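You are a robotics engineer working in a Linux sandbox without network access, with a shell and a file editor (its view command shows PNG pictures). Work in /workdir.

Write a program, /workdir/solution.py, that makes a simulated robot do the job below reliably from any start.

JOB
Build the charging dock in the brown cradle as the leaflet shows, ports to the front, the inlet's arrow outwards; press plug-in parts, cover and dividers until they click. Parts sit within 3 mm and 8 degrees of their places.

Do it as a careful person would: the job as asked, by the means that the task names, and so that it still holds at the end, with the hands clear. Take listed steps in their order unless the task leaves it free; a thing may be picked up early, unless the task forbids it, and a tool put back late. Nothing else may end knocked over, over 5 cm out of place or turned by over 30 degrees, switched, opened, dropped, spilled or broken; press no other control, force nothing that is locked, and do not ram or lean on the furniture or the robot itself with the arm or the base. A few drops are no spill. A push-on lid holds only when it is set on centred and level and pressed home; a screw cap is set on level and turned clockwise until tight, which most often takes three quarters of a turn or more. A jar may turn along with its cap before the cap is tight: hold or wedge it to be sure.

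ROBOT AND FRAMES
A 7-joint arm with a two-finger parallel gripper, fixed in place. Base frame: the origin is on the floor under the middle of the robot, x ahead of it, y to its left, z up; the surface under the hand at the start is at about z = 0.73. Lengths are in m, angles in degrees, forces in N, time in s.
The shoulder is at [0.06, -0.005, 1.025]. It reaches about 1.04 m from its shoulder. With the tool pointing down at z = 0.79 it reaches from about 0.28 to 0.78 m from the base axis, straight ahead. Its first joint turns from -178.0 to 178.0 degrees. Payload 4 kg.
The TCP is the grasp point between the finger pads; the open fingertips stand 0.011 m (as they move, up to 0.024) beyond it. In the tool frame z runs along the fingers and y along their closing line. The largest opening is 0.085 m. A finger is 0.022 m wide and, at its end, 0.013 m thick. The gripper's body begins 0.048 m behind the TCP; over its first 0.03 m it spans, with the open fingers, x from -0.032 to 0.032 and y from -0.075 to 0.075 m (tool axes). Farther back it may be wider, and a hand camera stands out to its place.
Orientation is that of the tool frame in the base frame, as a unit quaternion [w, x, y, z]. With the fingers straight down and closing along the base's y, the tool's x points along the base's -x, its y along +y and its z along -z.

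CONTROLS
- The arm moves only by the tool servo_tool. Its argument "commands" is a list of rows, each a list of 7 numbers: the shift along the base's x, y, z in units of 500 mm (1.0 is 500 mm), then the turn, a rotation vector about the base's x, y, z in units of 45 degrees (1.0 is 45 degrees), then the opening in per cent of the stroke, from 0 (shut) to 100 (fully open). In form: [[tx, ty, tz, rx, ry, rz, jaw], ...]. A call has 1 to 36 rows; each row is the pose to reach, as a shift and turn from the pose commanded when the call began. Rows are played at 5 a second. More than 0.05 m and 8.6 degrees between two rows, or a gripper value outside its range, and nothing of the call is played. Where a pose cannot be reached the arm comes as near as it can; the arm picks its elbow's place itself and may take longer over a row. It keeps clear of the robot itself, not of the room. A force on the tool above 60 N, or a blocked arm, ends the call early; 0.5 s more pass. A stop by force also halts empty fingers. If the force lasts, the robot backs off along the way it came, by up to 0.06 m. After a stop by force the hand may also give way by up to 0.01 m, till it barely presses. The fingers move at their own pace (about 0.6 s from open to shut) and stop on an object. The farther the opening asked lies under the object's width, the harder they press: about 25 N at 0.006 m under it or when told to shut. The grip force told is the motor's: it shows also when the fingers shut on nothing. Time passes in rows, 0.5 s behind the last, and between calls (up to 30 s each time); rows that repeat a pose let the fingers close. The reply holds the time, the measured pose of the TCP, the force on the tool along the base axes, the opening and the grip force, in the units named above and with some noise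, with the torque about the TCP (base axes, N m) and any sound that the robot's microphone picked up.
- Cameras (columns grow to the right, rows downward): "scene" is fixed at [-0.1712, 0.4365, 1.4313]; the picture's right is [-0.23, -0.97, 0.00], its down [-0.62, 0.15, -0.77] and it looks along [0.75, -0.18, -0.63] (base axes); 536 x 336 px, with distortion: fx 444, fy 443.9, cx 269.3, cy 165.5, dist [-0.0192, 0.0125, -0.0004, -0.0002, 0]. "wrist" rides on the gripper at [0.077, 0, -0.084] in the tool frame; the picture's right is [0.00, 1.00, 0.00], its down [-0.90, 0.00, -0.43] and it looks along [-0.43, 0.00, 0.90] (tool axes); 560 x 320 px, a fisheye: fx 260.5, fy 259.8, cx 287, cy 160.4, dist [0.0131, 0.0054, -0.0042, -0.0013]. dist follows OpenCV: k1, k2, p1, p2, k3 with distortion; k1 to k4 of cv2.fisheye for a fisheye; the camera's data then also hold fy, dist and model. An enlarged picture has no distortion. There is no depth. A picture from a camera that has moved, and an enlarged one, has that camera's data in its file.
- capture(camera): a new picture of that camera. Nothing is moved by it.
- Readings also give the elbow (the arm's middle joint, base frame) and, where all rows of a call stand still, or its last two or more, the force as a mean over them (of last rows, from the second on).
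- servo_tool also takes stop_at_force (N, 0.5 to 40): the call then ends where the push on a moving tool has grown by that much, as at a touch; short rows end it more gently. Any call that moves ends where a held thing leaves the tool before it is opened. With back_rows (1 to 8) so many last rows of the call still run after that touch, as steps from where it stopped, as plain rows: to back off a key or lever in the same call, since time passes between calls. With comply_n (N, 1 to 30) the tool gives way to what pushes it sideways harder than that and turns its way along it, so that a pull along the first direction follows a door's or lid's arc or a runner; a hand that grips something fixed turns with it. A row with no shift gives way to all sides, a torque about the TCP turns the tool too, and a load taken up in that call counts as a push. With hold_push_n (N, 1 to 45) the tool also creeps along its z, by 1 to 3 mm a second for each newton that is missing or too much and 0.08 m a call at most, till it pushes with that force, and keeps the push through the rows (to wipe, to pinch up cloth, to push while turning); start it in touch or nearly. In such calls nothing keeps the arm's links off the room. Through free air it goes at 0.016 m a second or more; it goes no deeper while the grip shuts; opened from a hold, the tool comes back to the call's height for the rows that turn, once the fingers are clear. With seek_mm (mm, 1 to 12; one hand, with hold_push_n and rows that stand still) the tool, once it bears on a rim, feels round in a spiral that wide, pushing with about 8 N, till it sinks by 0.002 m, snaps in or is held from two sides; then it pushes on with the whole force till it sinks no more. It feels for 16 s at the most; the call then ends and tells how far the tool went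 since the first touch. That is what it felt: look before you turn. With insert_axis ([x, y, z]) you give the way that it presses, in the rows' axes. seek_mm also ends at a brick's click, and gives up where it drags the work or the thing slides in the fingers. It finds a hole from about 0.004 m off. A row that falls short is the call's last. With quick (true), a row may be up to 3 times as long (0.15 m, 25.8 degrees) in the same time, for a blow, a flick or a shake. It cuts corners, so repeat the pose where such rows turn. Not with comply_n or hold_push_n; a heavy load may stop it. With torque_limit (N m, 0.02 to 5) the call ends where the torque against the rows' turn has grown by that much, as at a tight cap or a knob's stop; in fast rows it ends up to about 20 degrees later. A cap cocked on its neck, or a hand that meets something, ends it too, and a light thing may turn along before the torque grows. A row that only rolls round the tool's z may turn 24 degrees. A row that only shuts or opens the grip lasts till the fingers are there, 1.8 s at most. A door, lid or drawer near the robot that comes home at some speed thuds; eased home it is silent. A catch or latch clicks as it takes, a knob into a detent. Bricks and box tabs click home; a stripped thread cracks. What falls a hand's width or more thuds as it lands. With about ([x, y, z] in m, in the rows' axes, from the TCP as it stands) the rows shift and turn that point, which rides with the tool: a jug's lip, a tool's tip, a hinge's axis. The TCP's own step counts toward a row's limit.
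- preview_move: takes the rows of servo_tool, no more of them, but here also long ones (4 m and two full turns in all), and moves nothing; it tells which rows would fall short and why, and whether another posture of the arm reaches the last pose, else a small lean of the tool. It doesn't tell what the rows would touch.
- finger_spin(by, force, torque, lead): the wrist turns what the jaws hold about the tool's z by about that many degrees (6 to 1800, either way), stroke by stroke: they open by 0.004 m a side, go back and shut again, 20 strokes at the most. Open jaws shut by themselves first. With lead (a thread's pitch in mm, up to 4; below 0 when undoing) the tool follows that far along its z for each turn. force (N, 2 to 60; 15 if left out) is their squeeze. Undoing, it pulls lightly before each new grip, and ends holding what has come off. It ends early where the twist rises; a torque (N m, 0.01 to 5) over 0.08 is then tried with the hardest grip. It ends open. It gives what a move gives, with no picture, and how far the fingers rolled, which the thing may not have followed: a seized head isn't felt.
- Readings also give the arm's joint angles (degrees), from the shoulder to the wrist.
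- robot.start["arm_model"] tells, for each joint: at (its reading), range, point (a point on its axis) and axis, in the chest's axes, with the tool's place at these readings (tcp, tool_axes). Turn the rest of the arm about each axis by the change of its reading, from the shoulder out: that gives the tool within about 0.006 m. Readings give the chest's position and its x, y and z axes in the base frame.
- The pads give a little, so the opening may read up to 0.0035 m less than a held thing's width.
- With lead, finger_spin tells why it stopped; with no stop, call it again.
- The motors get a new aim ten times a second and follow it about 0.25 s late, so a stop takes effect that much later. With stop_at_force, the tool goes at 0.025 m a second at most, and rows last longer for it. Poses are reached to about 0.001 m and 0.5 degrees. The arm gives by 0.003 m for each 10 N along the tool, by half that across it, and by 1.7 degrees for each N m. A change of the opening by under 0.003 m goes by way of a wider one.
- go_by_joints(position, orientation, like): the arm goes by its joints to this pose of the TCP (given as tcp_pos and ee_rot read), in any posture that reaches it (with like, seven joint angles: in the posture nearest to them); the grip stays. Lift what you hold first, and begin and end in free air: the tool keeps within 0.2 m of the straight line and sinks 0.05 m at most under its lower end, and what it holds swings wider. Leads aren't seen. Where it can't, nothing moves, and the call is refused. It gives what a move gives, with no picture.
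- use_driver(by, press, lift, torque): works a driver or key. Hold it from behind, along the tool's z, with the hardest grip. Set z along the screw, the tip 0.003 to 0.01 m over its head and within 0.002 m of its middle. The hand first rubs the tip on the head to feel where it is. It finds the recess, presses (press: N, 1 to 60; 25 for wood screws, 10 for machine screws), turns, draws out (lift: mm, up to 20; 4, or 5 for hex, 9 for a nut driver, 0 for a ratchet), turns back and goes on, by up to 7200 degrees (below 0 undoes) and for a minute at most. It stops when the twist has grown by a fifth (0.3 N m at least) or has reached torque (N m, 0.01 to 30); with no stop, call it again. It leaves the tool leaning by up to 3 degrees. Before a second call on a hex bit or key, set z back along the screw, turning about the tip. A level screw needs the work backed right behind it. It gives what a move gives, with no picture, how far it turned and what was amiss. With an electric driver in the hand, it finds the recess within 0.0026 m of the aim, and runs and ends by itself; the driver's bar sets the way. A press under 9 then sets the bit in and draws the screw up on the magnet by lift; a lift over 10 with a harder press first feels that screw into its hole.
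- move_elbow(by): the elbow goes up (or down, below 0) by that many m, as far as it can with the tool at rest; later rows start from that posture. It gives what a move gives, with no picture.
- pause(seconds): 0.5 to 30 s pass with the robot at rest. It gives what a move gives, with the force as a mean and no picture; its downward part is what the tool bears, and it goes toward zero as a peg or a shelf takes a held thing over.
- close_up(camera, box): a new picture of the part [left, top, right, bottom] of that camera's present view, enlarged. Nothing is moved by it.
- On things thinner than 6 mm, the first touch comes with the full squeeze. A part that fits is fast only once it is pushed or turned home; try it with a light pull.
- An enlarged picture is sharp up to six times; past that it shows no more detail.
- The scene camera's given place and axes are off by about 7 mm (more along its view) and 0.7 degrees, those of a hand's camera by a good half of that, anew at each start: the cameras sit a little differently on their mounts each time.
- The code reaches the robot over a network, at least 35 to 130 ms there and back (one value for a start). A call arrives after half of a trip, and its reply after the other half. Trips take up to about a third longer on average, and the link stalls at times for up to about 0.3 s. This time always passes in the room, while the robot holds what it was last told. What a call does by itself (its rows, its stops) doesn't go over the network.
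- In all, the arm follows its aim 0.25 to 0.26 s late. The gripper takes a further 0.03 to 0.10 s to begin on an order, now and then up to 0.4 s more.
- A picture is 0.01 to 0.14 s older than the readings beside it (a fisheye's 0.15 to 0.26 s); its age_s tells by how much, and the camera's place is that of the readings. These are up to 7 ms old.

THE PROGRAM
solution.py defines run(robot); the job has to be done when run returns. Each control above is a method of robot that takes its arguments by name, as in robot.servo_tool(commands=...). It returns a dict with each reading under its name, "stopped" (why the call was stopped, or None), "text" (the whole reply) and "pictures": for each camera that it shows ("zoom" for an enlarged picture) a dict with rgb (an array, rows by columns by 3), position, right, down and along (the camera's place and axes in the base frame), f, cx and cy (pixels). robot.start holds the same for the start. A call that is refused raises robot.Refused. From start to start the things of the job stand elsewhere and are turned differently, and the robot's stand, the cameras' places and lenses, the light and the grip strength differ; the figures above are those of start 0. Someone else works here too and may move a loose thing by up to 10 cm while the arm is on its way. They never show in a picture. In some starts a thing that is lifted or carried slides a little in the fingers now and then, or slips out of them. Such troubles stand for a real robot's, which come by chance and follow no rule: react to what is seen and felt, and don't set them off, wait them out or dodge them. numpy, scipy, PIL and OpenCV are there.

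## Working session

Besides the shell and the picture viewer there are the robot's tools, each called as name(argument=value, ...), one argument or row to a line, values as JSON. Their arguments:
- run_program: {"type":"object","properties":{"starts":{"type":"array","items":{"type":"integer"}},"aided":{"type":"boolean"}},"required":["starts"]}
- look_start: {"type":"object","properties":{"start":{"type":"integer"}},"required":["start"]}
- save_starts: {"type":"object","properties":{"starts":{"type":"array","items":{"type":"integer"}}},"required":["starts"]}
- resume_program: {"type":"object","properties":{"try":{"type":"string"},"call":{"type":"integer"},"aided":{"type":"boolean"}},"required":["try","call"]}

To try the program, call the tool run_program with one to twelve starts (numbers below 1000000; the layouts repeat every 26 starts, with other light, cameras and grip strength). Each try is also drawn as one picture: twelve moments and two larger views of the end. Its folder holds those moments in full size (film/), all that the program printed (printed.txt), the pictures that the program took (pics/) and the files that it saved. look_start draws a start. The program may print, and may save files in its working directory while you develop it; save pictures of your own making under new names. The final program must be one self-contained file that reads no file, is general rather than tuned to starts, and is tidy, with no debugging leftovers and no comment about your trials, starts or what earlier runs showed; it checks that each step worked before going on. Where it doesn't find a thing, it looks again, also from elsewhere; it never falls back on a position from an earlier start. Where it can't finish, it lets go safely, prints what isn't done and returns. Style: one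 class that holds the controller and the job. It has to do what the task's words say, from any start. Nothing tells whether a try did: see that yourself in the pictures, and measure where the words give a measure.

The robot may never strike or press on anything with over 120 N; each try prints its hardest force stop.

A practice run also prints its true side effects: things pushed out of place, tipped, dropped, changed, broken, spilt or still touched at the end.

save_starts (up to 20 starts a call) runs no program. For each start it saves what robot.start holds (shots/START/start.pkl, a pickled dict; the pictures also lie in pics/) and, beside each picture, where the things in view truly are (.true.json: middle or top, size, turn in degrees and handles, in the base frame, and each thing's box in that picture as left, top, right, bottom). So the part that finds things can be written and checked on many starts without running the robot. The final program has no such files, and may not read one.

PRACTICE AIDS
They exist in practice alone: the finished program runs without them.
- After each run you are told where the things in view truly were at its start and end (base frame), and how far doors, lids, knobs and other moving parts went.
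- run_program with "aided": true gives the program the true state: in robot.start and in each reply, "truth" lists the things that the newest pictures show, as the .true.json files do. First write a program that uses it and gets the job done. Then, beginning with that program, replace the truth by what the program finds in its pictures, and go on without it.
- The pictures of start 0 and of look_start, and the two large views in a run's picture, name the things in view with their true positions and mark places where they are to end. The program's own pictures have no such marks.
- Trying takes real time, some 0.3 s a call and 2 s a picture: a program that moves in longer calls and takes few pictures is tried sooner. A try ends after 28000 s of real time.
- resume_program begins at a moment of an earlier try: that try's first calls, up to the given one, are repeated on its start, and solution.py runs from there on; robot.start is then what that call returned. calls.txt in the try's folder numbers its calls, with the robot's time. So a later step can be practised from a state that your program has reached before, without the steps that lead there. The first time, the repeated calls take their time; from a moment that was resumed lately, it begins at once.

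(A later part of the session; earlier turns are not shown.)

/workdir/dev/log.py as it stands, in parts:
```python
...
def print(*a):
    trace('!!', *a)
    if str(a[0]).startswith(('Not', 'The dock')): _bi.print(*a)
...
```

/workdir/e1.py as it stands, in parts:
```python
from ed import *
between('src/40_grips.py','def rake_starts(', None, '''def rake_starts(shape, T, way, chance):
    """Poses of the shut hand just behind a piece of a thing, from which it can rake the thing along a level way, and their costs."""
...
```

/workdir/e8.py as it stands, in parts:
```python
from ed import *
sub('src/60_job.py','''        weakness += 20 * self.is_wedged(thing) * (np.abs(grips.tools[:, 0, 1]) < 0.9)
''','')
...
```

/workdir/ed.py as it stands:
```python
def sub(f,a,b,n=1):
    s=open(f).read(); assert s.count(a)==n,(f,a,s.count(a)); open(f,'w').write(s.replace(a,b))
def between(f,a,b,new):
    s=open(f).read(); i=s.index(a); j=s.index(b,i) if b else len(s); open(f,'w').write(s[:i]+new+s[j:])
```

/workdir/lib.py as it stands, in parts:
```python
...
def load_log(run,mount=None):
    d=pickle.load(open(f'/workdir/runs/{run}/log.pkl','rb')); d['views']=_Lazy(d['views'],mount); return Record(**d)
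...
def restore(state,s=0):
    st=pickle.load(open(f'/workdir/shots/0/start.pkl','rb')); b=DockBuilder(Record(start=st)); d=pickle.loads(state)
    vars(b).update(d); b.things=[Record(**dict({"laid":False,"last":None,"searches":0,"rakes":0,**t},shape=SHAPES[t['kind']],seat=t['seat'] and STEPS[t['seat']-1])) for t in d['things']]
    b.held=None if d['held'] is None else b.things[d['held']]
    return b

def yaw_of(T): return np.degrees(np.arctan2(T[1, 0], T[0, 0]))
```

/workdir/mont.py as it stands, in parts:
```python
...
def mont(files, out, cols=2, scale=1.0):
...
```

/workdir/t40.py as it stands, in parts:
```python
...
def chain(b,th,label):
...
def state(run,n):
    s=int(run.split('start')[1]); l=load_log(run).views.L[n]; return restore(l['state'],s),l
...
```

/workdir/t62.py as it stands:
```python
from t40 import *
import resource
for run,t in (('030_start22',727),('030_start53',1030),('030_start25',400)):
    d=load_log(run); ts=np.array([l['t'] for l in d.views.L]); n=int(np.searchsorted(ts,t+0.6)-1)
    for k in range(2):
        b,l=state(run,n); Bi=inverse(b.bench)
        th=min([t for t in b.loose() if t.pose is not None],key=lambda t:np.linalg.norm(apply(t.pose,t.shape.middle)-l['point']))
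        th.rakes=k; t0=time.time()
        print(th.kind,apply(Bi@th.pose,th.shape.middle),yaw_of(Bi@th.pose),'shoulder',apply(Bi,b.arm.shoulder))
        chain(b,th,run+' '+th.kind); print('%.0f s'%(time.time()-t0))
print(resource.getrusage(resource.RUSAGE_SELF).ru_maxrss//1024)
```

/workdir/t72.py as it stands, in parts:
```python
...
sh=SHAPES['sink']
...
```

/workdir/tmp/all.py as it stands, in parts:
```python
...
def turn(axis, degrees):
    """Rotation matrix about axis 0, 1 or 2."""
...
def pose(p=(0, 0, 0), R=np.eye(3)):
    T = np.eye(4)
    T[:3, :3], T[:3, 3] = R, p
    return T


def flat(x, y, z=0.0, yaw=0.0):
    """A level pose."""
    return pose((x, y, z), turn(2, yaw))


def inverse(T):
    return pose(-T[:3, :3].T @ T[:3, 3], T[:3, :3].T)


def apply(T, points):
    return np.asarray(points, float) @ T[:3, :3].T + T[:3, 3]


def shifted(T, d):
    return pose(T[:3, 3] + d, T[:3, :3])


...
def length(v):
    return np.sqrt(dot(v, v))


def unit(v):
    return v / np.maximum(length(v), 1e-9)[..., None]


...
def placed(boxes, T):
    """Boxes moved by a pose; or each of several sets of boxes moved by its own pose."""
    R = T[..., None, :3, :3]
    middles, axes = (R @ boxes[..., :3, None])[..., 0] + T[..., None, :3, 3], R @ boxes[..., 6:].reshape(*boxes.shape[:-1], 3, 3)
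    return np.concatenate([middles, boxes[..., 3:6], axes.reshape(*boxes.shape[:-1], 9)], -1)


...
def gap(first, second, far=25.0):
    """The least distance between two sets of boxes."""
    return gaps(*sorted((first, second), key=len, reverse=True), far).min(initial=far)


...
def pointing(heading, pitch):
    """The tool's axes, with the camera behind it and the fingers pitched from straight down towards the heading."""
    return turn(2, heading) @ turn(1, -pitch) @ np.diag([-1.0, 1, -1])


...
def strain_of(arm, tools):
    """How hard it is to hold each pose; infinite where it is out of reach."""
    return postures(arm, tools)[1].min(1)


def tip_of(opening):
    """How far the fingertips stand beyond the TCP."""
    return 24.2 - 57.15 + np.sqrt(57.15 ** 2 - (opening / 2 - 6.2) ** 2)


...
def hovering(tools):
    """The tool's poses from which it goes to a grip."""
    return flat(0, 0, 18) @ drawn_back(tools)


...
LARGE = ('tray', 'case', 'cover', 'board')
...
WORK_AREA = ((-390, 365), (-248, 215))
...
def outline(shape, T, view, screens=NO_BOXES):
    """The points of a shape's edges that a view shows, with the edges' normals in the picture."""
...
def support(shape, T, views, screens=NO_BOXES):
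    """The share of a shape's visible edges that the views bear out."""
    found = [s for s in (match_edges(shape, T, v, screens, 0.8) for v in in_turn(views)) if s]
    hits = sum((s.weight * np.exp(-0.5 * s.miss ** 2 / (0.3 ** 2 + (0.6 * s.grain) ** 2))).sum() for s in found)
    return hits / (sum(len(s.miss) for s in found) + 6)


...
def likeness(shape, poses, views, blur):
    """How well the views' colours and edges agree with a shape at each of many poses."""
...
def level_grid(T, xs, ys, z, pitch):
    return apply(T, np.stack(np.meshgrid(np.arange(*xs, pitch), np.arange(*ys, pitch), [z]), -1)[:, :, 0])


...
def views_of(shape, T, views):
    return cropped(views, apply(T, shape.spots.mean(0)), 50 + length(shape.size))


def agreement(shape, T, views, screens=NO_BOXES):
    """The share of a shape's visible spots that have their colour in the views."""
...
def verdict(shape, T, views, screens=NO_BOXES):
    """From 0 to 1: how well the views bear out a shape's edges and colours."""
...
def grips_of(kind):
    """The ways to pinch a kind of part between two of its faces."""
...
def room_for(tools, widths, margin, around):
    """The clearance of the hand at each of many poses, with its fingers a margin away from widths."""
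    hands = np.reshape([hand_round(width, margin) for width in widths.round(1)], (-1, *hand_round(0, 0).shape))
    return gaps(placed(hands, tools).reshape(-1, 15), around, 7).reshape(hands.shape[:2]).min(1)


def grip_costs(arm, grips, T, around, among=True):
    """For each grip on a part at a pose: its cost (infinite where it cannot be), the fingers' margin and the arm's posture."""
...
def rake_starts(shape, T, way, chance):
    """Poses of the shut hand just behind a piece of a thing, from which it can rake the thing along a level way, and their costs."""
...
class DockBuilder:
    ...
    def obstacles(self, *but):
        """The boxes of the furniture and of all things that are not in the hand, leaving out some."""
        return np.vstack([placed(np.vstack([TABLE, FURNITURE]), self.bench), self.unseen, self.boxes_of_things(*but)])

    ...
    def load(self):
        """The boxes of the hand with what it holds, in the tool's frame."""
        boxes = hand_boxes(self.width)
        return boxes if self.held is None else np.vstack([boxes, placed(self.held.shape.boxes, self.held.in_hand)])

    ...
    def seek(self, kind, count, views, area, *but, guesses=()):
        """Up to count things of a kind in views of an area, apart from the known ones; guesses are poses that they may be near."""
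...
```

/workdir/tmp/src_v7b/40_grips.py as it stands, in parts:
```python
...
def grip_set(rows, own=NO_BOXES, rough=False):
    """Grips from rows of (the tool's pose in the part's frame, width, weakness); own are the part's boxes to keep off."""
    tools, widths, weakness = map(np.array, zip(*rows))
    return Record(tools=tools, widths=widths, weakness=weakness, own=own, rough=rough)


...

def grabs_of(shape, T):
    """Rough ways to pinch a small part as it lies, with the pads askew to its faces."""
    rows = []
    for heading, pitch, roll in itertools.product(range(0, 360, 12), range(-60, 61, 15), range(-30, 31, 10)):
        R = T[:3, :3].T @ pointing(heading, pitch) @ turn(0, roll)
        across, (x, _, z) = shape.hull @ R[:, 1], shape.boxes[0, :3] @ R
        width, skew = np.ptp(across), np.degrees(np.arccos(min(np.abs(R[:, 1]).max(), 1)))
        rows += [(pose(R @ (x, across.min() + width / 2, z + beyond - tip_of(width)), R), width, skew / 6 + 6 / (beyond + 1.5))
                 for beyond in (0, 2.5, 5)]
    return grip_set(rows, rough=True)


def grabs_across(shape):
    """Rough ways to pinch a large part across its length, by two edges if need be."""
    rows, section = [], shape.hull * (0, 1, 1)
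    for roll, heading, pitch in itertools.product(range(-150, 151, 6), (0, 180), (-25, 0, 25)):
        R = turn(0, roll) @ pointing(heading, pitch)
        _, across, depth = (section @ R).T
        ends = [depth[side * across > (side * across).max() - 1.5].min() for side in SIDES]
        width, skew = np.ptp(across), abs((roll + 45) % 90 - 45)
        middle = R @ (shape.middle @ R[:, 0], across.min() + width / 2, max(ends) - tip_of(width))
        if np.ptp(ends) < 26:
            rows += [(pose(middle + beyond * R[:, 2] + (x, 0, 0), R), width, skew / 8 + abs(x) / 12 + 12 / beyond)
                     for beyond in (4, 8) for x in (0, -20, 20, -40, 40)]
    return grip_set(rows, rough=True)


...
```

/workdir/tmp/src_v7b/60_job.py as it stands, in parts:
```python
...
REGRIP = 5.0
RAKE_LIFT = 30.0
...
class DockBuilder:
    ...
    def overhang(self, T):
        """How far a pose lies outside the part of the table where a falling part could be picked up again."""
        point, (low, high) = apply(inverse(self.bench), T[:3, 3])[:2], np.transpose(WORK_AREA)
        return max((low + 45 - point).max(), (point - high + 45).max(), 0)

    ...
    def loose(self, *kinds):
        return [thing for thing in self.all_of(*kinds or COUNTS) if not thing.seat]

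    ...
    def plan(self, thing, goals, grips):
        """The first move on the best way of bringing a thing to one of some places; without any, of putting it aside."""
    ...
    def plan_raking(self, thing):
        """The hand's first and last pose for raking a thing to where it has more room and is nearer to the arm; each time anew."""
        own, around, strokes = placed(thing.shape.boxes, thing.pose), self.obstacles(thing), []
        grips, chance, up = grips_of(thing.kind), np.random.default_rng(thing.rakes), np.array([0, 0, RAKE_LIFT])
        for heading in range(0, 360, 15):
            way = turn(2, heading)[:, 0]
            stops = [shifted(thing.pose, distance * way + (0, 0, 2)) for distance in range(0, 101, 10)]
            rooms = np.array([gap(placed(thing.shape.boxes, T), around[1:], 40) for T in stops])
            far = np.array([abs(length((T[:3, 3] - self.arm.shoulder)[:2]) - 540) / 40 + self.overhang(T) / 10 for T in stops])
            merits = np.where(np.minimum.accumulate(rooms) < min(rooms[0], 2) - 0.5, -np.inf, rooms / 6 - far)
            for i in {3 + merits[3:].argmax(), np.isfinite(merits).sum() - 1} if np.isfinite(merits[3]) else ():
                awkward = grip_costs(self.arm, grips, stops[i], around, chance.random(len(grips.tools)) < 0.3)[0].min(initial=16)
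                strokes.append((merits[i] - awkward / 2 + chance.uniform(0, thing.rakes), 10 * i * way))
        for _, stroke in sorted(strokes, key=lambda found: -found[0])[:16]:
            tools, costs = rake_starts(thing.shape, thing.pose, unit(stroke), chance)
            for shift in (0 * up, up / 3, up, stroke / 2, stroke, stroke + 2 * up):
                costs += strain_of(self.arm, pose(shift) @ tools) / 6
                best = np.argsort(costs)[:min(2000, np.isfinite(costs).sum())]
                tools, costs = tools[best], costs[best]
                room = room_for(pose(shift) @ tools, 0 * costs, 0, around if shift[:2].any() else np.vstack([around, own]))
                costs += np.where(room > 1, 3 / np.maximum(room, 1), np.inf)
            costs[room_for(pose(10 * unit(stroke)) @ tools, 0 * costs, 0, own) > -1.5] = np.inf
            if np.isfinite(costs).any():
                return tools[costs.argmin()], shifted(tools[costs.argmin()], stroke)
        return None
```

View /workdir/tmp/a.png

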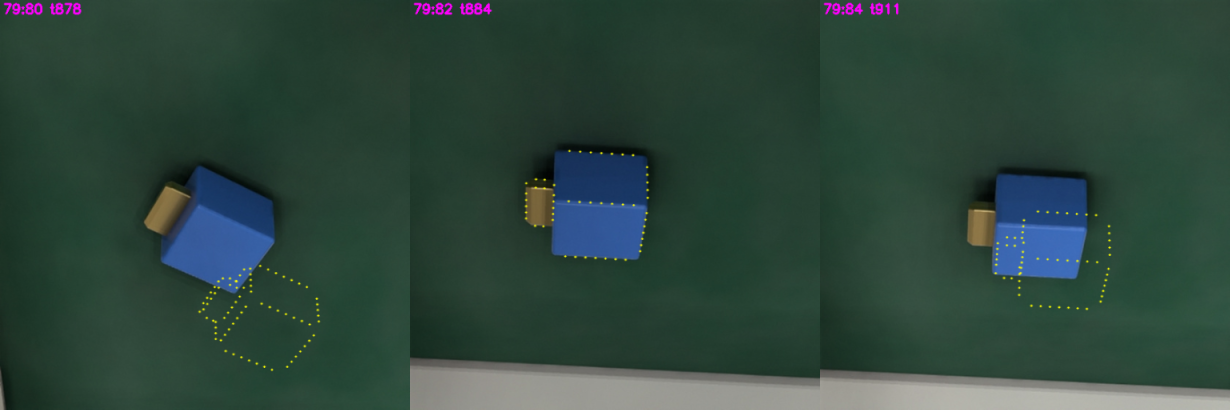

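```bash
cd /workdir; python3 - <<'E'
from ed import *
between('src/40_grips.py','def grabs_of(','def grabs_across(','''def grabs_of(shape, T):
    """Rough ways to pinch a small part as it lies, with the pads askew to its faces and, where they slant, above its foot."""
    rows, headroom = [], apply(T, shape.boxes[0, :3])[2] - apply(T, shape.hull)[:, 2].min()
    for heading, pitch, roll in itertools.product(range(0, 360, 12), range(-60, 61, 15), range(-30, 31, 10)):
        axes = pointing(heading, pitch) @ turn(0, roll)
        R = T[:3, :3].T @ axes
        across, (x, _, z) = shape.hull @ R[:, 1], shape.boxes[0, :3] @ R
        width, skew = np.ptp(across), np.degrees(np.arccos(min(np.abs(R[:, 1]).max(), 1)))
        for beyond in (0, 2.5, 5):
            too_low = 2 + 11 * abs(axes[2, 0]) - beyond * axes[2, 2] - headroom
            aside = np.clip(too_low / axes[2, 0], -8, 8) if pitch and too_low > 0 else 0
            rows.append((pose(R @ (x + aside, across.min() + width / 2, z + beyond - tip_of(width)), R), width,
                         skew / 6 + 6 / (beyond + 1.5) + abs(aside) / 4))
    return grip_set(rows, rough=True)


''')
sub('src/60_job.py',"""            merits = np.where(np.minimum.accumulate(rooms) < min(rooms[0], 2) - 0.5, -np.inf, rooms / 6 - far)
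""","""            barred = (np.minimum.accumulate(rooms) < min(rooms[0], 2) - 0.5) | (far > max(far[0], 7))
            merits = np.where(barred, -np.inf, rooms / 6 - far)
""")
E
cat ed.py; cat > t74.py <<'E'
from t40 import *
run='031_start79'; d=load_log(run); ts=np.array([l['t'] for l in d.views.L])
for t in (813,884,965):
    n=int(np.searchsorted(ts,t+0.6)-1); b,l=state(run,n+1 if t>813 else n); Bi=inverse(b.bench)
    th=min([t for t in b.loose('blue') if t.pose is not None],key=lambda t:np.linalg.norm(apply(t.pose,t.shape.middle)-l['point']))
    print(apply(Bi@th.pose,th.shape.middle)); th.laid=False
    m=b.plan(th,[],grabs_of(th.shape,th.pose))
    if m: print('grab',m.cost,m.width,(Bi@th.pose@m.grip)[:3].round(2),apply(inverse(m.grip),th.shape.boxes[0,:3]))
    chain(b,th,run)
E
python3 t74.py; cat tmp/sink_new_s.txt
```

```text
def sub(f,a,b,n=1):
    s=open(f).read(); assert s.count(a)==n,(f,a,s.count(a)); open(f,'w').write(s.replace(a,b))
def between(f,a,b,new):
    s=open(f).read(); i=s.index(a); j=s.index(b,i) if b else len(s); open(f,'w').write(s[:i]+new+s[j:])
[-262.46  157.26    7.94]
031_start79 None; rake (array([-287.,  161.,   35.]), array([-261.,  146.,   35.]), array([ 0.65, -0.51, -0.57])) > None; rake None
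[-270.63  177.17    7.53]
031_start79 None; rake None
[-270.97  179.76    7.51]
031_start79 None; rake None
030_start20 | 22s | 0.77 e0 z1.0 | 0.69 e0 z1.0
030_start21 | 9s | 0.83 e0 z1.0 | 0.77 e0 z1.0
030_start22 | 16s | 0.63 e2 z1.0 | 0.53 e2 z1.0
030_start23 | 9s | 0.81 e0 z1.0 | 0.76 e0 z1.0
030_start24 | 29s | 0.82 e0 z1.0 | 0.65 e7 z0.8
030_start25 | 49s | 0.80 e0 z1.0 | 0.66 e8 z-0.0
030_start28 | 169s | 0.83 e0 z1.0 | 0.64 e303 z1.0
```

```bash
cd /workdir; cat > t75.py <<'E'
from t40 import *
run='031_start79'; d=load_log(run); ts=np.array([l['t'] for l in d.views.L])
for t in (813,965):
    n=int(np.searchsorted(ts,t+0.6)-1); b,l=state(run,n+1 if t>813 else n-1); Bi=inverse(b.bench)
    th=min([t for t in b.loose('blue') if t.pose is not None],key=lambda t:np.linalg.norm(apply(t.pose,t.shape.middle)-l['point']))
    print(apply(Bi@th.pose,th.shape.middle),(Bi@th.pose)[:3,:3].round(2)); c=apply(th.pose,th.shape.boxes[0,:3]); around=b.obstacles(th); y0=yaw_of(b.bench)
    for pitch in range(20,80,5):
        row=''
        for h in range(60,190,5):
            R=pointing(h+y0,pitch); tip=c+(0,0,max(0,2+11*abs(R[2,0])-7)); T=pose(tip-tip_of(25)*R[:,2],R)
            ok=np.isfinite(strain_of(b.arm,T))[0]; ok2=np.isfinite(strain_of(b.arm,hovering(T[None])))[0] and np.isfinite(strain_of(b.arm,flat(0,0,45)@T))[0]
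            room=room_for(T[None],np.array([25.]),3,around)[0]; rt=room_for(T[None],np.array([25.]),3,around[:1])[0]
            row+=' r' if not ok else ' t' if rt<0.3 else ' L' if room<0.3 else ' h' if not ok2 else ' +'
        print(pitch,row)
    print('  ',''.join('%-4d'%h for h in range(60,190,10)))
E
python3 t75.py; cat tmp/sink_new_s.txt; free -m; top -b -n1 | head -12
```

```text
[-262.46  157.26    7.94] [[-0.39  0.02 -0.92]
 [-0.92 -0.05  0.39]
 [-0.04  1.    0.03]]
20  r r r r r r r r r r r r r r r r r r r r r r r r r r
25  r r r r r r r r r r r r r r r r r r r r r r r r r r
30  r r r r r r r r r L L L L L L L L L L L r r r r r r
35  r r r r r r r r L L L L L L L L L L L L L L r r r r
40  r r r r r r L L L L L L L L L L L L L L L L L r r r
45  r r r r r r L L L L L L L L L L L L L L L L L L r r
50  r r r r r L L L L L L L L L L L L L L L L L L L r r
55  r r r r r t t t t t t t t t t t t t t t t t t t t r
60  r r r r r t t t t t t t t t t t t t t t t t t t t r
65  r r r r r t t t t t t t t t t t t t t t t t t t t r
70  r r r r r t t t t t t t t t t t t t t t t t t t t r
75  r r r r r t t t t t t t t t t t t t t t t t t t t r
   60  70  80  90  100 110 120 130 140 150 160 170 180 
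[-270.97  179.76    7.51] [[ 0.1   0.   -0.99]
 [-0.99 -0.04 -0.1 ]
 [-0.04  1.    0.  ]]
20  r r r r r r r r r r r r r r r r r r r r r r r r r r
25  r r r r r r r r r r r r r r r r r r r r r r r r r r
30  r r r r r r r r r r r r r r L L r r r r r r r r r r
35  r r r r r r r r r L L L L L L L L L L L r r r r r r
40  r r r r r r r r L L L L L L L L L L L L L L r r r r
45  r r r r r r r L L L L L L L L L L L L L L L L r r r
50  r r r r r r L L L L L L L L L L L L L L L L L r r r
55  r r r r r r t t t t t t t t t t t t t t t t t t r r
60  r r r r r r t t t t t t t t t t t t t t t t t t r r
65  r r r r r r t t t t t t t t t t t t t t t t t t r r
70  r r r r r r t t t t t t t t t t t t t t t t t t r r
75  r r r r r r t t t t t t t t t t t t t t t t t t r r
   60  70  80  90  100 110 120 130 140 150 160 170 180 
030_start20 | 22s | 0.77 e0 z1.0 | 0.69 e0 z1.0
030_start21 | 9s | 0.83 e0 z1.0 | 0.77 e0 z1.0
030_start22 | 16s | 0.63 e2 z1.0 | 0.53 e2 z1.0
030_start23 | 9s | 0.81 e0 z1.0 | 0.76 e0 z1.0
030_start24 | 29s | 0.82 e0 z1.0 | 0.65 e7 z0.8
030_start25 | 49s | 0.80 e0 z1.0 | 0.66 e8 z-0.0
030_start28 | 169s | 0.83 e0 z1.0 | 0.64 e303 z1.0
030_start29 | 24s | 0.72 e1 z1.0 | 0.65 e1 z1.0
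               total        used        free      shared  buff/cache   available
Mem:            3987         523        3107          13         598        3463
Swap:              0           0           0
top - 03:32:36 up 11:01,  0 users,  load average: 2.01, 1.83, 1.21
Tasks: 76 total, 2 running, 74 sleep, 0 d-sleep, 0 stopped, 0 zombie
%Cpu(s): 50.0 us,  2.4 sy,  0.0 ni, 45.2 id,  0.0 wa,  0.0 hi,  0.0 si,  2.4 st 
MiB Mem :   3987.3 total,   3106.9 free,    523.2 used,    599.2 buff/cache     
MiB Swap:      0.0 total,      0.0 free,      0.0 used.   3464.0 avail Mem 

  PID USER      PR  NI    VIRT    RES    SHR S  %CPU  %MEM     TIME+ COMMAND
11357 agent     20   0  578536 197028  51256 R  96.8   4.8   3:02.23 python3.13
    1 root      10 -10   68472  14356   9992 S   0.0   0.4   4:29.55 process_a+
    2 root      20   0       0      0      0 S   0.0   0.0   0:00.00 kthreadd
    3 root      20   0       0      0      0 S   0.0   0.0   0:00.00 pool_work+
    4 root       0 -20       0      0      0 I   0.0   0.0   0:00.00 kworker/R+
```

```bash
cd /workdir; cat > t76.py <<'E'
from t40 import *
run='031_start79'; d=load_log(run); ts=np.array([l['t'] for l in d.views.L])
n=int(np.searchsorted(ts,813+0.6)-1); b,l=state(run,n); Bi=inverse(b.bench)
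th=min([t for t in b.loose('blue') if t.pose is not None],key=lambda t:np.linalg.norm(apply(t.pose,t.shape.middle)-l['point']))
th.pose=shifted(th.pose,b.bench[:3,:3]@(np.array((-273,137,0))-apply(Bi@th.pose,th.shape.middle)*(1,1,0)))
around=b.obstacles(th); G=grabs_of(th.shape,th.pose); g=grips_of('blue'); t0=time.time()
print('    ',*['%7d'%dx for dx in range(-80,41,20)])
for dy in range(40,-101,-20):
    print('%4d'%dy,*['%3.0f/%3.0f'%tuple(grip_costs(b.arm,S,shifted(th.pose,b.bench[:3,:3]@(dx,dy,0)),around)[0].min() for S in (g,G)) for dx in range(-80,41,20)])
print(time.time()-t0)
own=placed(th.shape.boxes,th.pose); up=np.array([0,0,30.]); chance=np.random.default_rng(0)
for h in range(90,360,15):
  for dist in (30,60):
    stroke=dist*b.bench[:3,:3]@turn(2,h)[:,0]; t0=time.time()
    tools, costs = rake_starts(th.shape, th.pose, unit(stroke), chance); left=[]
    for shift in (0 * up, up / 3, up, stroke / 2, stroke, stroke + 2 * up):
        costs += strain_of(b.arm, pose(shift) @ tools) / 6
        best = np.argsort(costs)[:min(2000, np.isfinite(costs).sum())]; left.append(np.isfinite(costs).sum())
        tools, costs = tools[best], costs[best]
        room = room_for(pose(shift) @ tools, 0 * costs, 0, around if shift[:2].any() else np.vstack([around, own]))
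        costs += np.where(room > 1, 3 / np.maximum(room, 1), np.inf); left.append(np.isfinite(costs).sum())
    costs[room_for(pose(10 * unit(stroke)) @ tools, 0 * costs, 0, own) > -1.5] = np.inf
    print(h,dist,*left,np.isfinite(costs).sum(),'%.1f'%costs.min(initial=99),(Bi@tools[costs.argmin()])[:3,2] if len(costs) else '','%.1fs'%(time.time()-t0))
E
python3 t76.py; cat tmp/sink_new_s.txt | tail -n +9; grep -a "found blue\|inspect blue" runs/031_start79/trace.txt | head
```

```text
         -80     -60     -40     -20       0      20      40
  40 inf/  3 inf/  3 inf/  3 inf/  3 inf/inf inf/inf inf/inf
  20 inf/  3 inf/  3 inf/  3 inf/  3 inf/inf inf/inf inf/inf
   0 inf/  3 inf/  3 inf/  3 inf/  3 inf/  3 inf/inf inf/inf
 -20   2/  3   2/  3 inf/  1 inf/  2 inf/  3 inf/inf inf/inf
 -40   2/  3   1/  1   1/  1 inf/  1 inf/  2 inf/  3 inf/inf
 -60   1/  2   1/  1   1/  1   2/  1 inf/  1 inf/  1   3/  3
 -80   1/  1   1/  1   1/  1   1/  1   1/  1 inf/  1   2/  1
-100   1/  1   1/  1   1/  1   1/  1   1/  1   1/  1   1/  1
53.02170467376709
90 30 4144 190 190 190 189 189 161 94 76 49 46 46 44 6.0 [-0.03  0.71 -0.71] 1.9s
90 60 4207 230 230 230 225 225 147 45 26 1 1 1 1 7.3 [-0.07  0.71 -0.7 ] 1.5s
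105 30 4460 140 140 140 140 140 123 88 67 42 41 41 41 5.7 [-0.23  0.61 -0.76] 1.7s
105 60 4316 148 146 146 144 144 91 47 23 6 6 6 6 7.9 [-0.09  0.76 -0.65] 1.5s
120 30 4535 121 121 121 121 121 86 73 52 41 40 40 38 6.0 [-0.14  0.55 -0.82] 1.0s
120 60 4493 127 127 127 126 126 50 29 9 8 7 7 7 6.0 [-0.14  0.69 -0.71] 1.0s
135 30 4530 43 43 43 43 43 28 25 19 17 17 17 17 7.3 [-0.07  0.69 -0.72] 0.9s
135 60 4541 54 54 54 54 54 26 23 10 8 8 8 8 7.8 [-0.12  0.64 -0.76] 1.3s
150 30 4387 16 16 16 16 16 13 13 7 7 6 6 6 7.6 [-0.04  0.74 -0.67] 1.5s
150 60 4380 21 21 21 21 21 5 5 2 2 2 2 2 8.7 [-0.12  0.67 -0.74] 1.6s
165 30 4181 17 17 17 17 17 10 10 4 4 4 4 3 9.4 [ 0.06  0.81 -0.59] 1.2s
165 60 4273 13 13 13 13 13 2 2 0 0 0 0 0 99.0  1.3s
180 30 4115 17 17 17 17 17 11 11 3 3 3 3 3 8.3 [ 0.01  0.76 -0.65] 1.4s
180 60 4113 14 14 14 14 14 6 6 0 0 0 0 0 99.0  1.5s
195 30 3917 18 18 18 18 18 10 10 2 2 2 2 2 7.4 [ 0.03  0.77 -0.63] 1.3s
195 60 3933 14 14 14 14 14 2 2 0 0 0 0 0 99.0  1.2s
210 30 3824 4 4 4 4 4 3 3 3 3 3 3 3 9.8 [ 0.02  0.74 -0.67] 1.7s
210 60 3749 4 4 4 4 4 1 1 0 0 0 0 0 99.0  1.2s
225 30 3537 2 2 2 2 2 2 2 2 2 2 2 1 10.2 [ 0.05  0.73 -0.68] 1.3s
225 60 3480 2 2 2 2 2 2 2 2 2 2 2 2 9.5 [-0.04  0.68 -0.74] 1.2s
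240 30 3403 3 3 3 3 3 3 3 3 3 3 3 3 7.4 [-0.06  0.63 -0.77] 1.3s
240 60 3376 4 4 4 4 4 4 4 4 4 4 4 4 8.1 [-0.04  0.64 -0.77] 1.6s
255 30 3244 4 4 4 4 4 4 4 4 4 4 4 4 8.2 [-0.11  0.6  -0.79] 1.2s
255 60 3249 7 7 7 7 7 7 7 7 7 7 7 7 7.5 [-0.05  0.61 -0.79] 1.5s
270 30 3036 2 2 2 2 2 2 2 2 2 2 2 1 11.9 [ 0.04  0.81 -0.58] 1.6s
270 60 3086 1 1 1 1 1 1 0 0 0 0 0 0 99.0  1.1s
285 30 2844 13 13 13 13 13 13 5 5 3 3 3 2 10.8 [-0.    0.81 -0.59] 1.2s
285 60 2898 20 20 20 20 20 20 5 5 4 4 4 4 8.3 [ 0.03  0.86 -0.51] 1.2s
300 30 2792 46 46 46 46 46 46 14 14 2 2 2 2 9.7 [ 0.02  0.83 -0.55] 1.2s
300 60 2878 36 36 36 36 36 36 3 3 1 1 1 1 12.4 [ 0.02  0.87 -0.5 ] 1.2s
315 30 2777 100 100 100 100 100 100 40 40 12 12 12 9 8.2 [-0.19  0.68 -0.71] 1.8s
315 60 2790 84 84 84 84 84 84 15 15 0 0 0 0 99.0  1.7s
330 30 2909 150 150 150 150 150 150 75 75 20 20 20 20 6.9 [-0.13  0.61 -0.78] 1.4s
330 60 2913 150 150 150 149 149 149 24 24 0 0 0 0 99.0  1.2s
345 30 2866 232 232 232 232 232 232 126 126 44 44 44 44 6.2 [-0.09  0.72 -0.69] 1.4s
345 60 2976 253 253 253 251 251 251 47 47 1 1 1 1 12.5 [-0.07  0.8  -0.59] 1.3s
030_start31 | 24s | 0.73 e260 z1.0 | 0.66 e1 z1.0
030_start53 | 9s | 0.74 e1 z1.0 | 0.72 e0 z1.0
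031_start54 | 22s | 0.81 e0 z1.0 | 0.67 e0 z1.0
031_start56 | 9s | 0.83 e0 z1.0 | 0.82 e0 z1.0
031_start57 | 26s | 0.66 e0 z1.0 | 0.64 e2 z1.0
031_start61 | 7s | 0.80 e0 z1.0 | 0.76 e0 z1.0
031_start62 | 10s | 0.78 e0 z1.0 | 0.74 e0 z1.0
031_start66 | 22s | 0.72 e0 z1.0 | 0.65 e0 z1.0
031_start68 | 11s | 0.77 e0 z1.0 | 0.77 e0 z1.0
031_start69 | 12s | 0.83 e0 z1.0 | 0.80 e0 z1.0
  58 found blue 0.90 [-293.  -76.   13.] [0.   0.2  0.98]
  58 found blue 0.89 [-250.  -91.   23.] [-0.02  0.25  0.97]
  58 found blue 0.84 [-262.  157.    8.] [-0.04  1.    0.03]
 591 inspect blue 0.93 lead 0.19
 698 inspect blue 0.92 lead 0.16
 743 inspect blue 0.93 lead 0.14
 813 inspect blue 0.87 lead 0.19
 884 inspect blue 0.92 lead 0.28
 911 inspect blue 0.93 lead 0.26
 965 inspect blue 0.93 lead 0.27
```

```bash
cd /workdir; python3 - <<'E'
from ed import *
between('src/60_job.py','    def plan_raking(',None,'''    def plan_raking(self, thing):
        """The hand's first and last pose for raking a thing to where it has more room and can be gripped; each time anew."""
        own, around, strokes = placed(thing.shape.boxes, thing.pose), self.obstacles(thing), []
        chance, up = np.random.default_rng(thing.rakes), np.array([0, 0, RAKE_LIFT])
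        grip_sets = [grips_of(thing.kind)] + ([] if thing.kind in LARGE else [grabs_of(thing.shape, thing.pose)])

        def awkwardness(T):
            for grips in grip_sets:
                some = chance.random(len(grips.tools)) < (0.15 if grips.rough else 0.3)
                cost = grip_costs(self.arm, grips, T, around, some)[0].min() + REGRIP * grips.rough
                if cost < 16:
                    return cost
            return 16

        for heading in range(0, 360, 15):
            way = turn(2, heading)[:, 0]
            stops = [shifted(thing.pose, distance * way + (0, 0, 2)) for distance in range(0, 101, 10)]
            rooms = np.array([gap(placed(thing.shape.boxes, T), around[1:], 40) for T in stops])
            far = np.array([abs(length((T[:3, 3] - self.arm.shoulder)[:2]) - 540) / 40 + self.overhang(T) / 10 for T in stops])
            merits = np.where(np.minimum.accumulate(rooms) < min(rooms[0], 2) - 0.5, -np.inf, rooms / 6 - far)
            for i in {3 + merits[3:].argmax(), np.isfinite(merits).sum() - 1} if np.isfinite(merits[3]) else ():
                strokes.append((merits[i] - awkwardness(stops[i]) / 2 + chance.uniform(0, thing.rakes), 10 * i * way))
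        for _, stroke in sorted(strokes, key=lambda found: -found[0]):
            tools, costs = rake_starts(thing.shape, thing.pose, unit(stroke), chance)
            for shift in (0 * up, up / 3, up, stroke / 2, stroke, stroke + 2 * up):
                costs += strain_of(self.arm, pose(shift) @ tools) / 6
                best = np.argsort(costs)[:min(4000, np.isfinite(costs).sum())]
                tools, costs = tools[best], costs[best]
                room = room_for(pose(shift) @ tools, 0 * costs, 0, around if shift[:2].any() else np.vstack([around, own]))
                costs += np.where(room > 1, 3 / np.maximum(room, 1), np.inf)
            costs[room_for(pose(10 * unit(stroke)) @ tools, 0 * costs, 0, own) > -1.5] = np.inf
            if np.isfinite(costs).any():
                return tools[costs.argmin()], shifted(tools[costs.argmin()], stroke)
        return None
''')
E
(time python3 t62.py > tmp/t62.txt 2>&1 &) ; time python3 t74.py; cat tmp/sink_new_s.txt | tail -n +19; cat tmp/t62.txt
```

```text
[-262.46  157.26    7.94]
031_start79 None; rake (array([-258.,  169.,   36.]), array([-308.,   83.,   36.]), array([ 0.53, -0.54, -0.66])) > None c24.6 w18 t32/30 m[6. 6.] 15s > tray c15.5 w18 t15/75 m[6. 6.] 6s > board c4.4 w14 t0/0 m[6.  1.7] 1s
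[-270.63  177.17    7.53]
031_start79 None; rake (array([-253.,  147.,   33.]), array([-274.,  169.,   33.]), array([ 0.57, -0.56, -0.6 ])) > None; rake (array([-291.,  210.,   30.]), array([-291.,  110.,   30.]), array([ 0.7 , -0.5 , -0.52])) > None c26.7 w20 t47/45 m[6. 6.] 14s > tray c14.8 w18 t60/30 m[6. 6.] 6s > board c3.8 w14 t0/0 m[6.  1.7] 1s
[-270.97  179.76    7.51]
031_start79 None; rake (array([-262.,  149.,   32.]), array([-270.,  178.,   32.]), array([ 0.59, -0.59, -0.56])) > None; rake None
031_start74 | 8s | 0.35 e788 z-0.3 | 0.34 e797 z0.2
031_start76 | 21s | 0.65 e3 z1.0 | 0.61 e263 z0.8
031_start77 | 28s | 0.75 e0 z1.0 | 0.44 e11 z-0.0
031_start79 | 10s | 0.82 e0 z1.0 | 0.78 e1 z1.0
fuse [-262.15  144.26   12.19] 144.82200295136514 shoulder [ 152.87 -642.33  294.71]
030_start22 fuse None; rake (array([-240.,  124.,   37.]), array([-266.,  139.,   37.]), array([ 0.69,  0.49, -0.53])) > rough None c28.7 w26 t61/61 m[3.  1.7] 1s > board c2.0 w11 t3/0 m[6. 6.] 2s
28 s
fuse [-262.15  144.26   12.19] 144.82200295136514 shoulder [ 152.87 -642.33  294.71]
030_start22 fuse None; rake (array([-247.,  107.,   34.]), array([-262.,  133.,   34.]), array([ 0.57,  0.45, -0.69])) > None; rake (array([-259.,  176.,   42.]), array([-322.,  112.,   42.]), array([ 0.75,  0.49, -0.45])) > tray c11.5 w11 t32/30 m[6. 6.] 4s > board c1.7 w11 t0/0 m[6. 6.] 2s
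33 s
blue [-273.07  136.73    8.21] -101.44724427348311 shoulder [ 317.5  -492.68  294.91]
030_start53 blue rough None c26.7 w28 t60/60 m[6. 6.] 2s > tray c15.8 w18 t14/75 m[6. 6.] 6s > board c4.3 w14 t0/0 m[6.  1.7] 1s
9 s
blue [-273.07  136.73    8.21] -101.44724427348311 shoulder [ 317.5  -492.68  294.91]
030_start53 blue rough None c26.7 w28 t60/60 m[6. 6.] 1s > tray c15.8 w18 t14/75 m[6. 6.] 6s > board c4.3 w14 t0/0 m[6.  1.7] 1s
8 s
board [266.98 127.25   8.88] 83.4483218784563 shoulder [-297.77 -592.51  294.78]
030_start25 board None; rake (array([257.,  92.,  32.]), array([231.,  -5.,  32.]), array([ 0.71, -0.02, -0.7 ])) > case c8.8 w20 t30/30 m[6. 3.] 1s
6 s
board [266.98 127.25   8.88] 83.4483218784563 shoulder [-297.77 -592.51  294.78]
030_start25 board None; rake (array([266., 143.,  38.]), array([266.,  43.,  38.]), array([ 0.7 ,  0.32, -0.64])) > case c8.8 w20 t30/30 m[6. 3.] 1s
4 s
266
real	1m30.005s
user	1m19.032s
sys	0m3.169s

real	2m48.922s
user	2m32.653s
sys	0m8.672s
```

```bash
cd /workdir; cat > t77.py <<'E'
from t72 import *
ims=[]
for run in sys.argv[1:]:
    L=load_log(run).views.L; n=[i for i,l in enumerate(L) if l['size']<250 and i>12][0]
    b=restore(L[n]['state'],int(run.split('start')[1])%26); d=load_log(run,L[n]['mount']); views=d.views[:13]; Bi=inverse(b.bench)
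    old=[t.pose for t in b.loose('sink') if t.pose is not None]
    for t in b.loose('sink'): t.pose=None
    b.mirages={}; f=b.seek('sink',2,views,level_grid(b.bench,*WORK_AREA,0,3)); s,T=f[-1]; scr=b.obstacles()[1:]
    U=min(old,key=lambda U:length((U-T)[:3,3]))
    near=views_of(sh,T,views)
    for P in (T,U):
        print(run,apply(Bi@P,sh.middle).round(),P[2,:3],'%.2f sup %.2f agr %.2f like %.2f'%(verdict(sh,P,near,scr),support(sh,P,near,scr),agreement(sh,P,near,scr),likeness(sh,P[None],near,1.5)[0]))
        for v in (near*3)[:3]:
            im=cv2.resize(np.ascontiguousarray(v.rgb[:,:,::-1]),None,fx=3,fy=3,interpolation=cv2.INTER_CUBIC)
            for q in outline(sh,P,v).pixels: cv2.circle(im,tuple(int(round((c*3+1)*16)) for c in q),12,(0,255,255),-1,cv2.LINE_AA,4)
            ims.append(cv2.resize(im,(270,270)))
mont(ims,'tmp/a.png',6,1)
E
python3 t77.py 030_start24 030_start25 031_start77 031_start76; for s in 24 25; do python3 -c "
import json
for t in json.load(open('shots/$s/pics/000_scene.true.json'))['things']:
    if 'sink' in t['name']: print($s,t['centre'],t['yaw'],t['tilt'])"; done
```

```text
030_start24 [-134.   20.   16.] [-0.63  0.01  0.78] 0.70 sup 0.66 agr 0.81 like 1.15
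030_start24 [-130.   20.   19.] [-0.82 -0.06  0.57] 0.66 sup 0.58 agr 0.83 like 1.23
030_start25 [ -16. -219.   11.] [ 0.86 -0.51 -0.03] 0.71 sup 0.67 agr 0.80 like 0.94
030_start25 [ -13. -220.    7.] [ 0.03 -1.   -0.03] 0.76 sup 0.80 agr 0.68 like 0.91
031_start77 [  1. -31.  25.] [ 1.   -0.01 -0.02] 0.46 sup 0.39 agr 0.64 like 0.77
031_start77 [ -6. -38.  24.] [ 1.   -0.06  0.02] 0.43 sup 0.39 agr 0.53 like 0.65
031_start76 [-134.   19.   16.] [-0.66  0.01  0.75] 0.61 sup 0.55 agr 0.77 like 1.12
031_start76 [-274. -206.   13.] [0.   0.01 1.  ] 0.00 sup 0.00 agr 0.00 like 0.00Traceback (most recent call last):
  File "<string>", line 3, in <module>
    for t in json.load(open('shots/24/pics/000_scene.true.json'))['things']:
                       ~~~~^^^^^^^^^^^^^^^^^^^^^^^^^^^^^^^^^^^^^
FileNotFoundError: [Errno 2] No such file or directory: 'shots/24/pics/000_scene.true.json'
Traceback (most recent call last):
  File "<string>", line 3, in <module>
    for t in json.load(open('shots/25/pics/000_scene.true.json'))['things']:
                       ~~~~^^^^^^^^^^^^^^^^^^^^^^^^^^^^^^^^^^^^^
FileNotFoundError: [Errno 2] No such file or directory: 'shots/25/pics/000_scene.true.json'
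```

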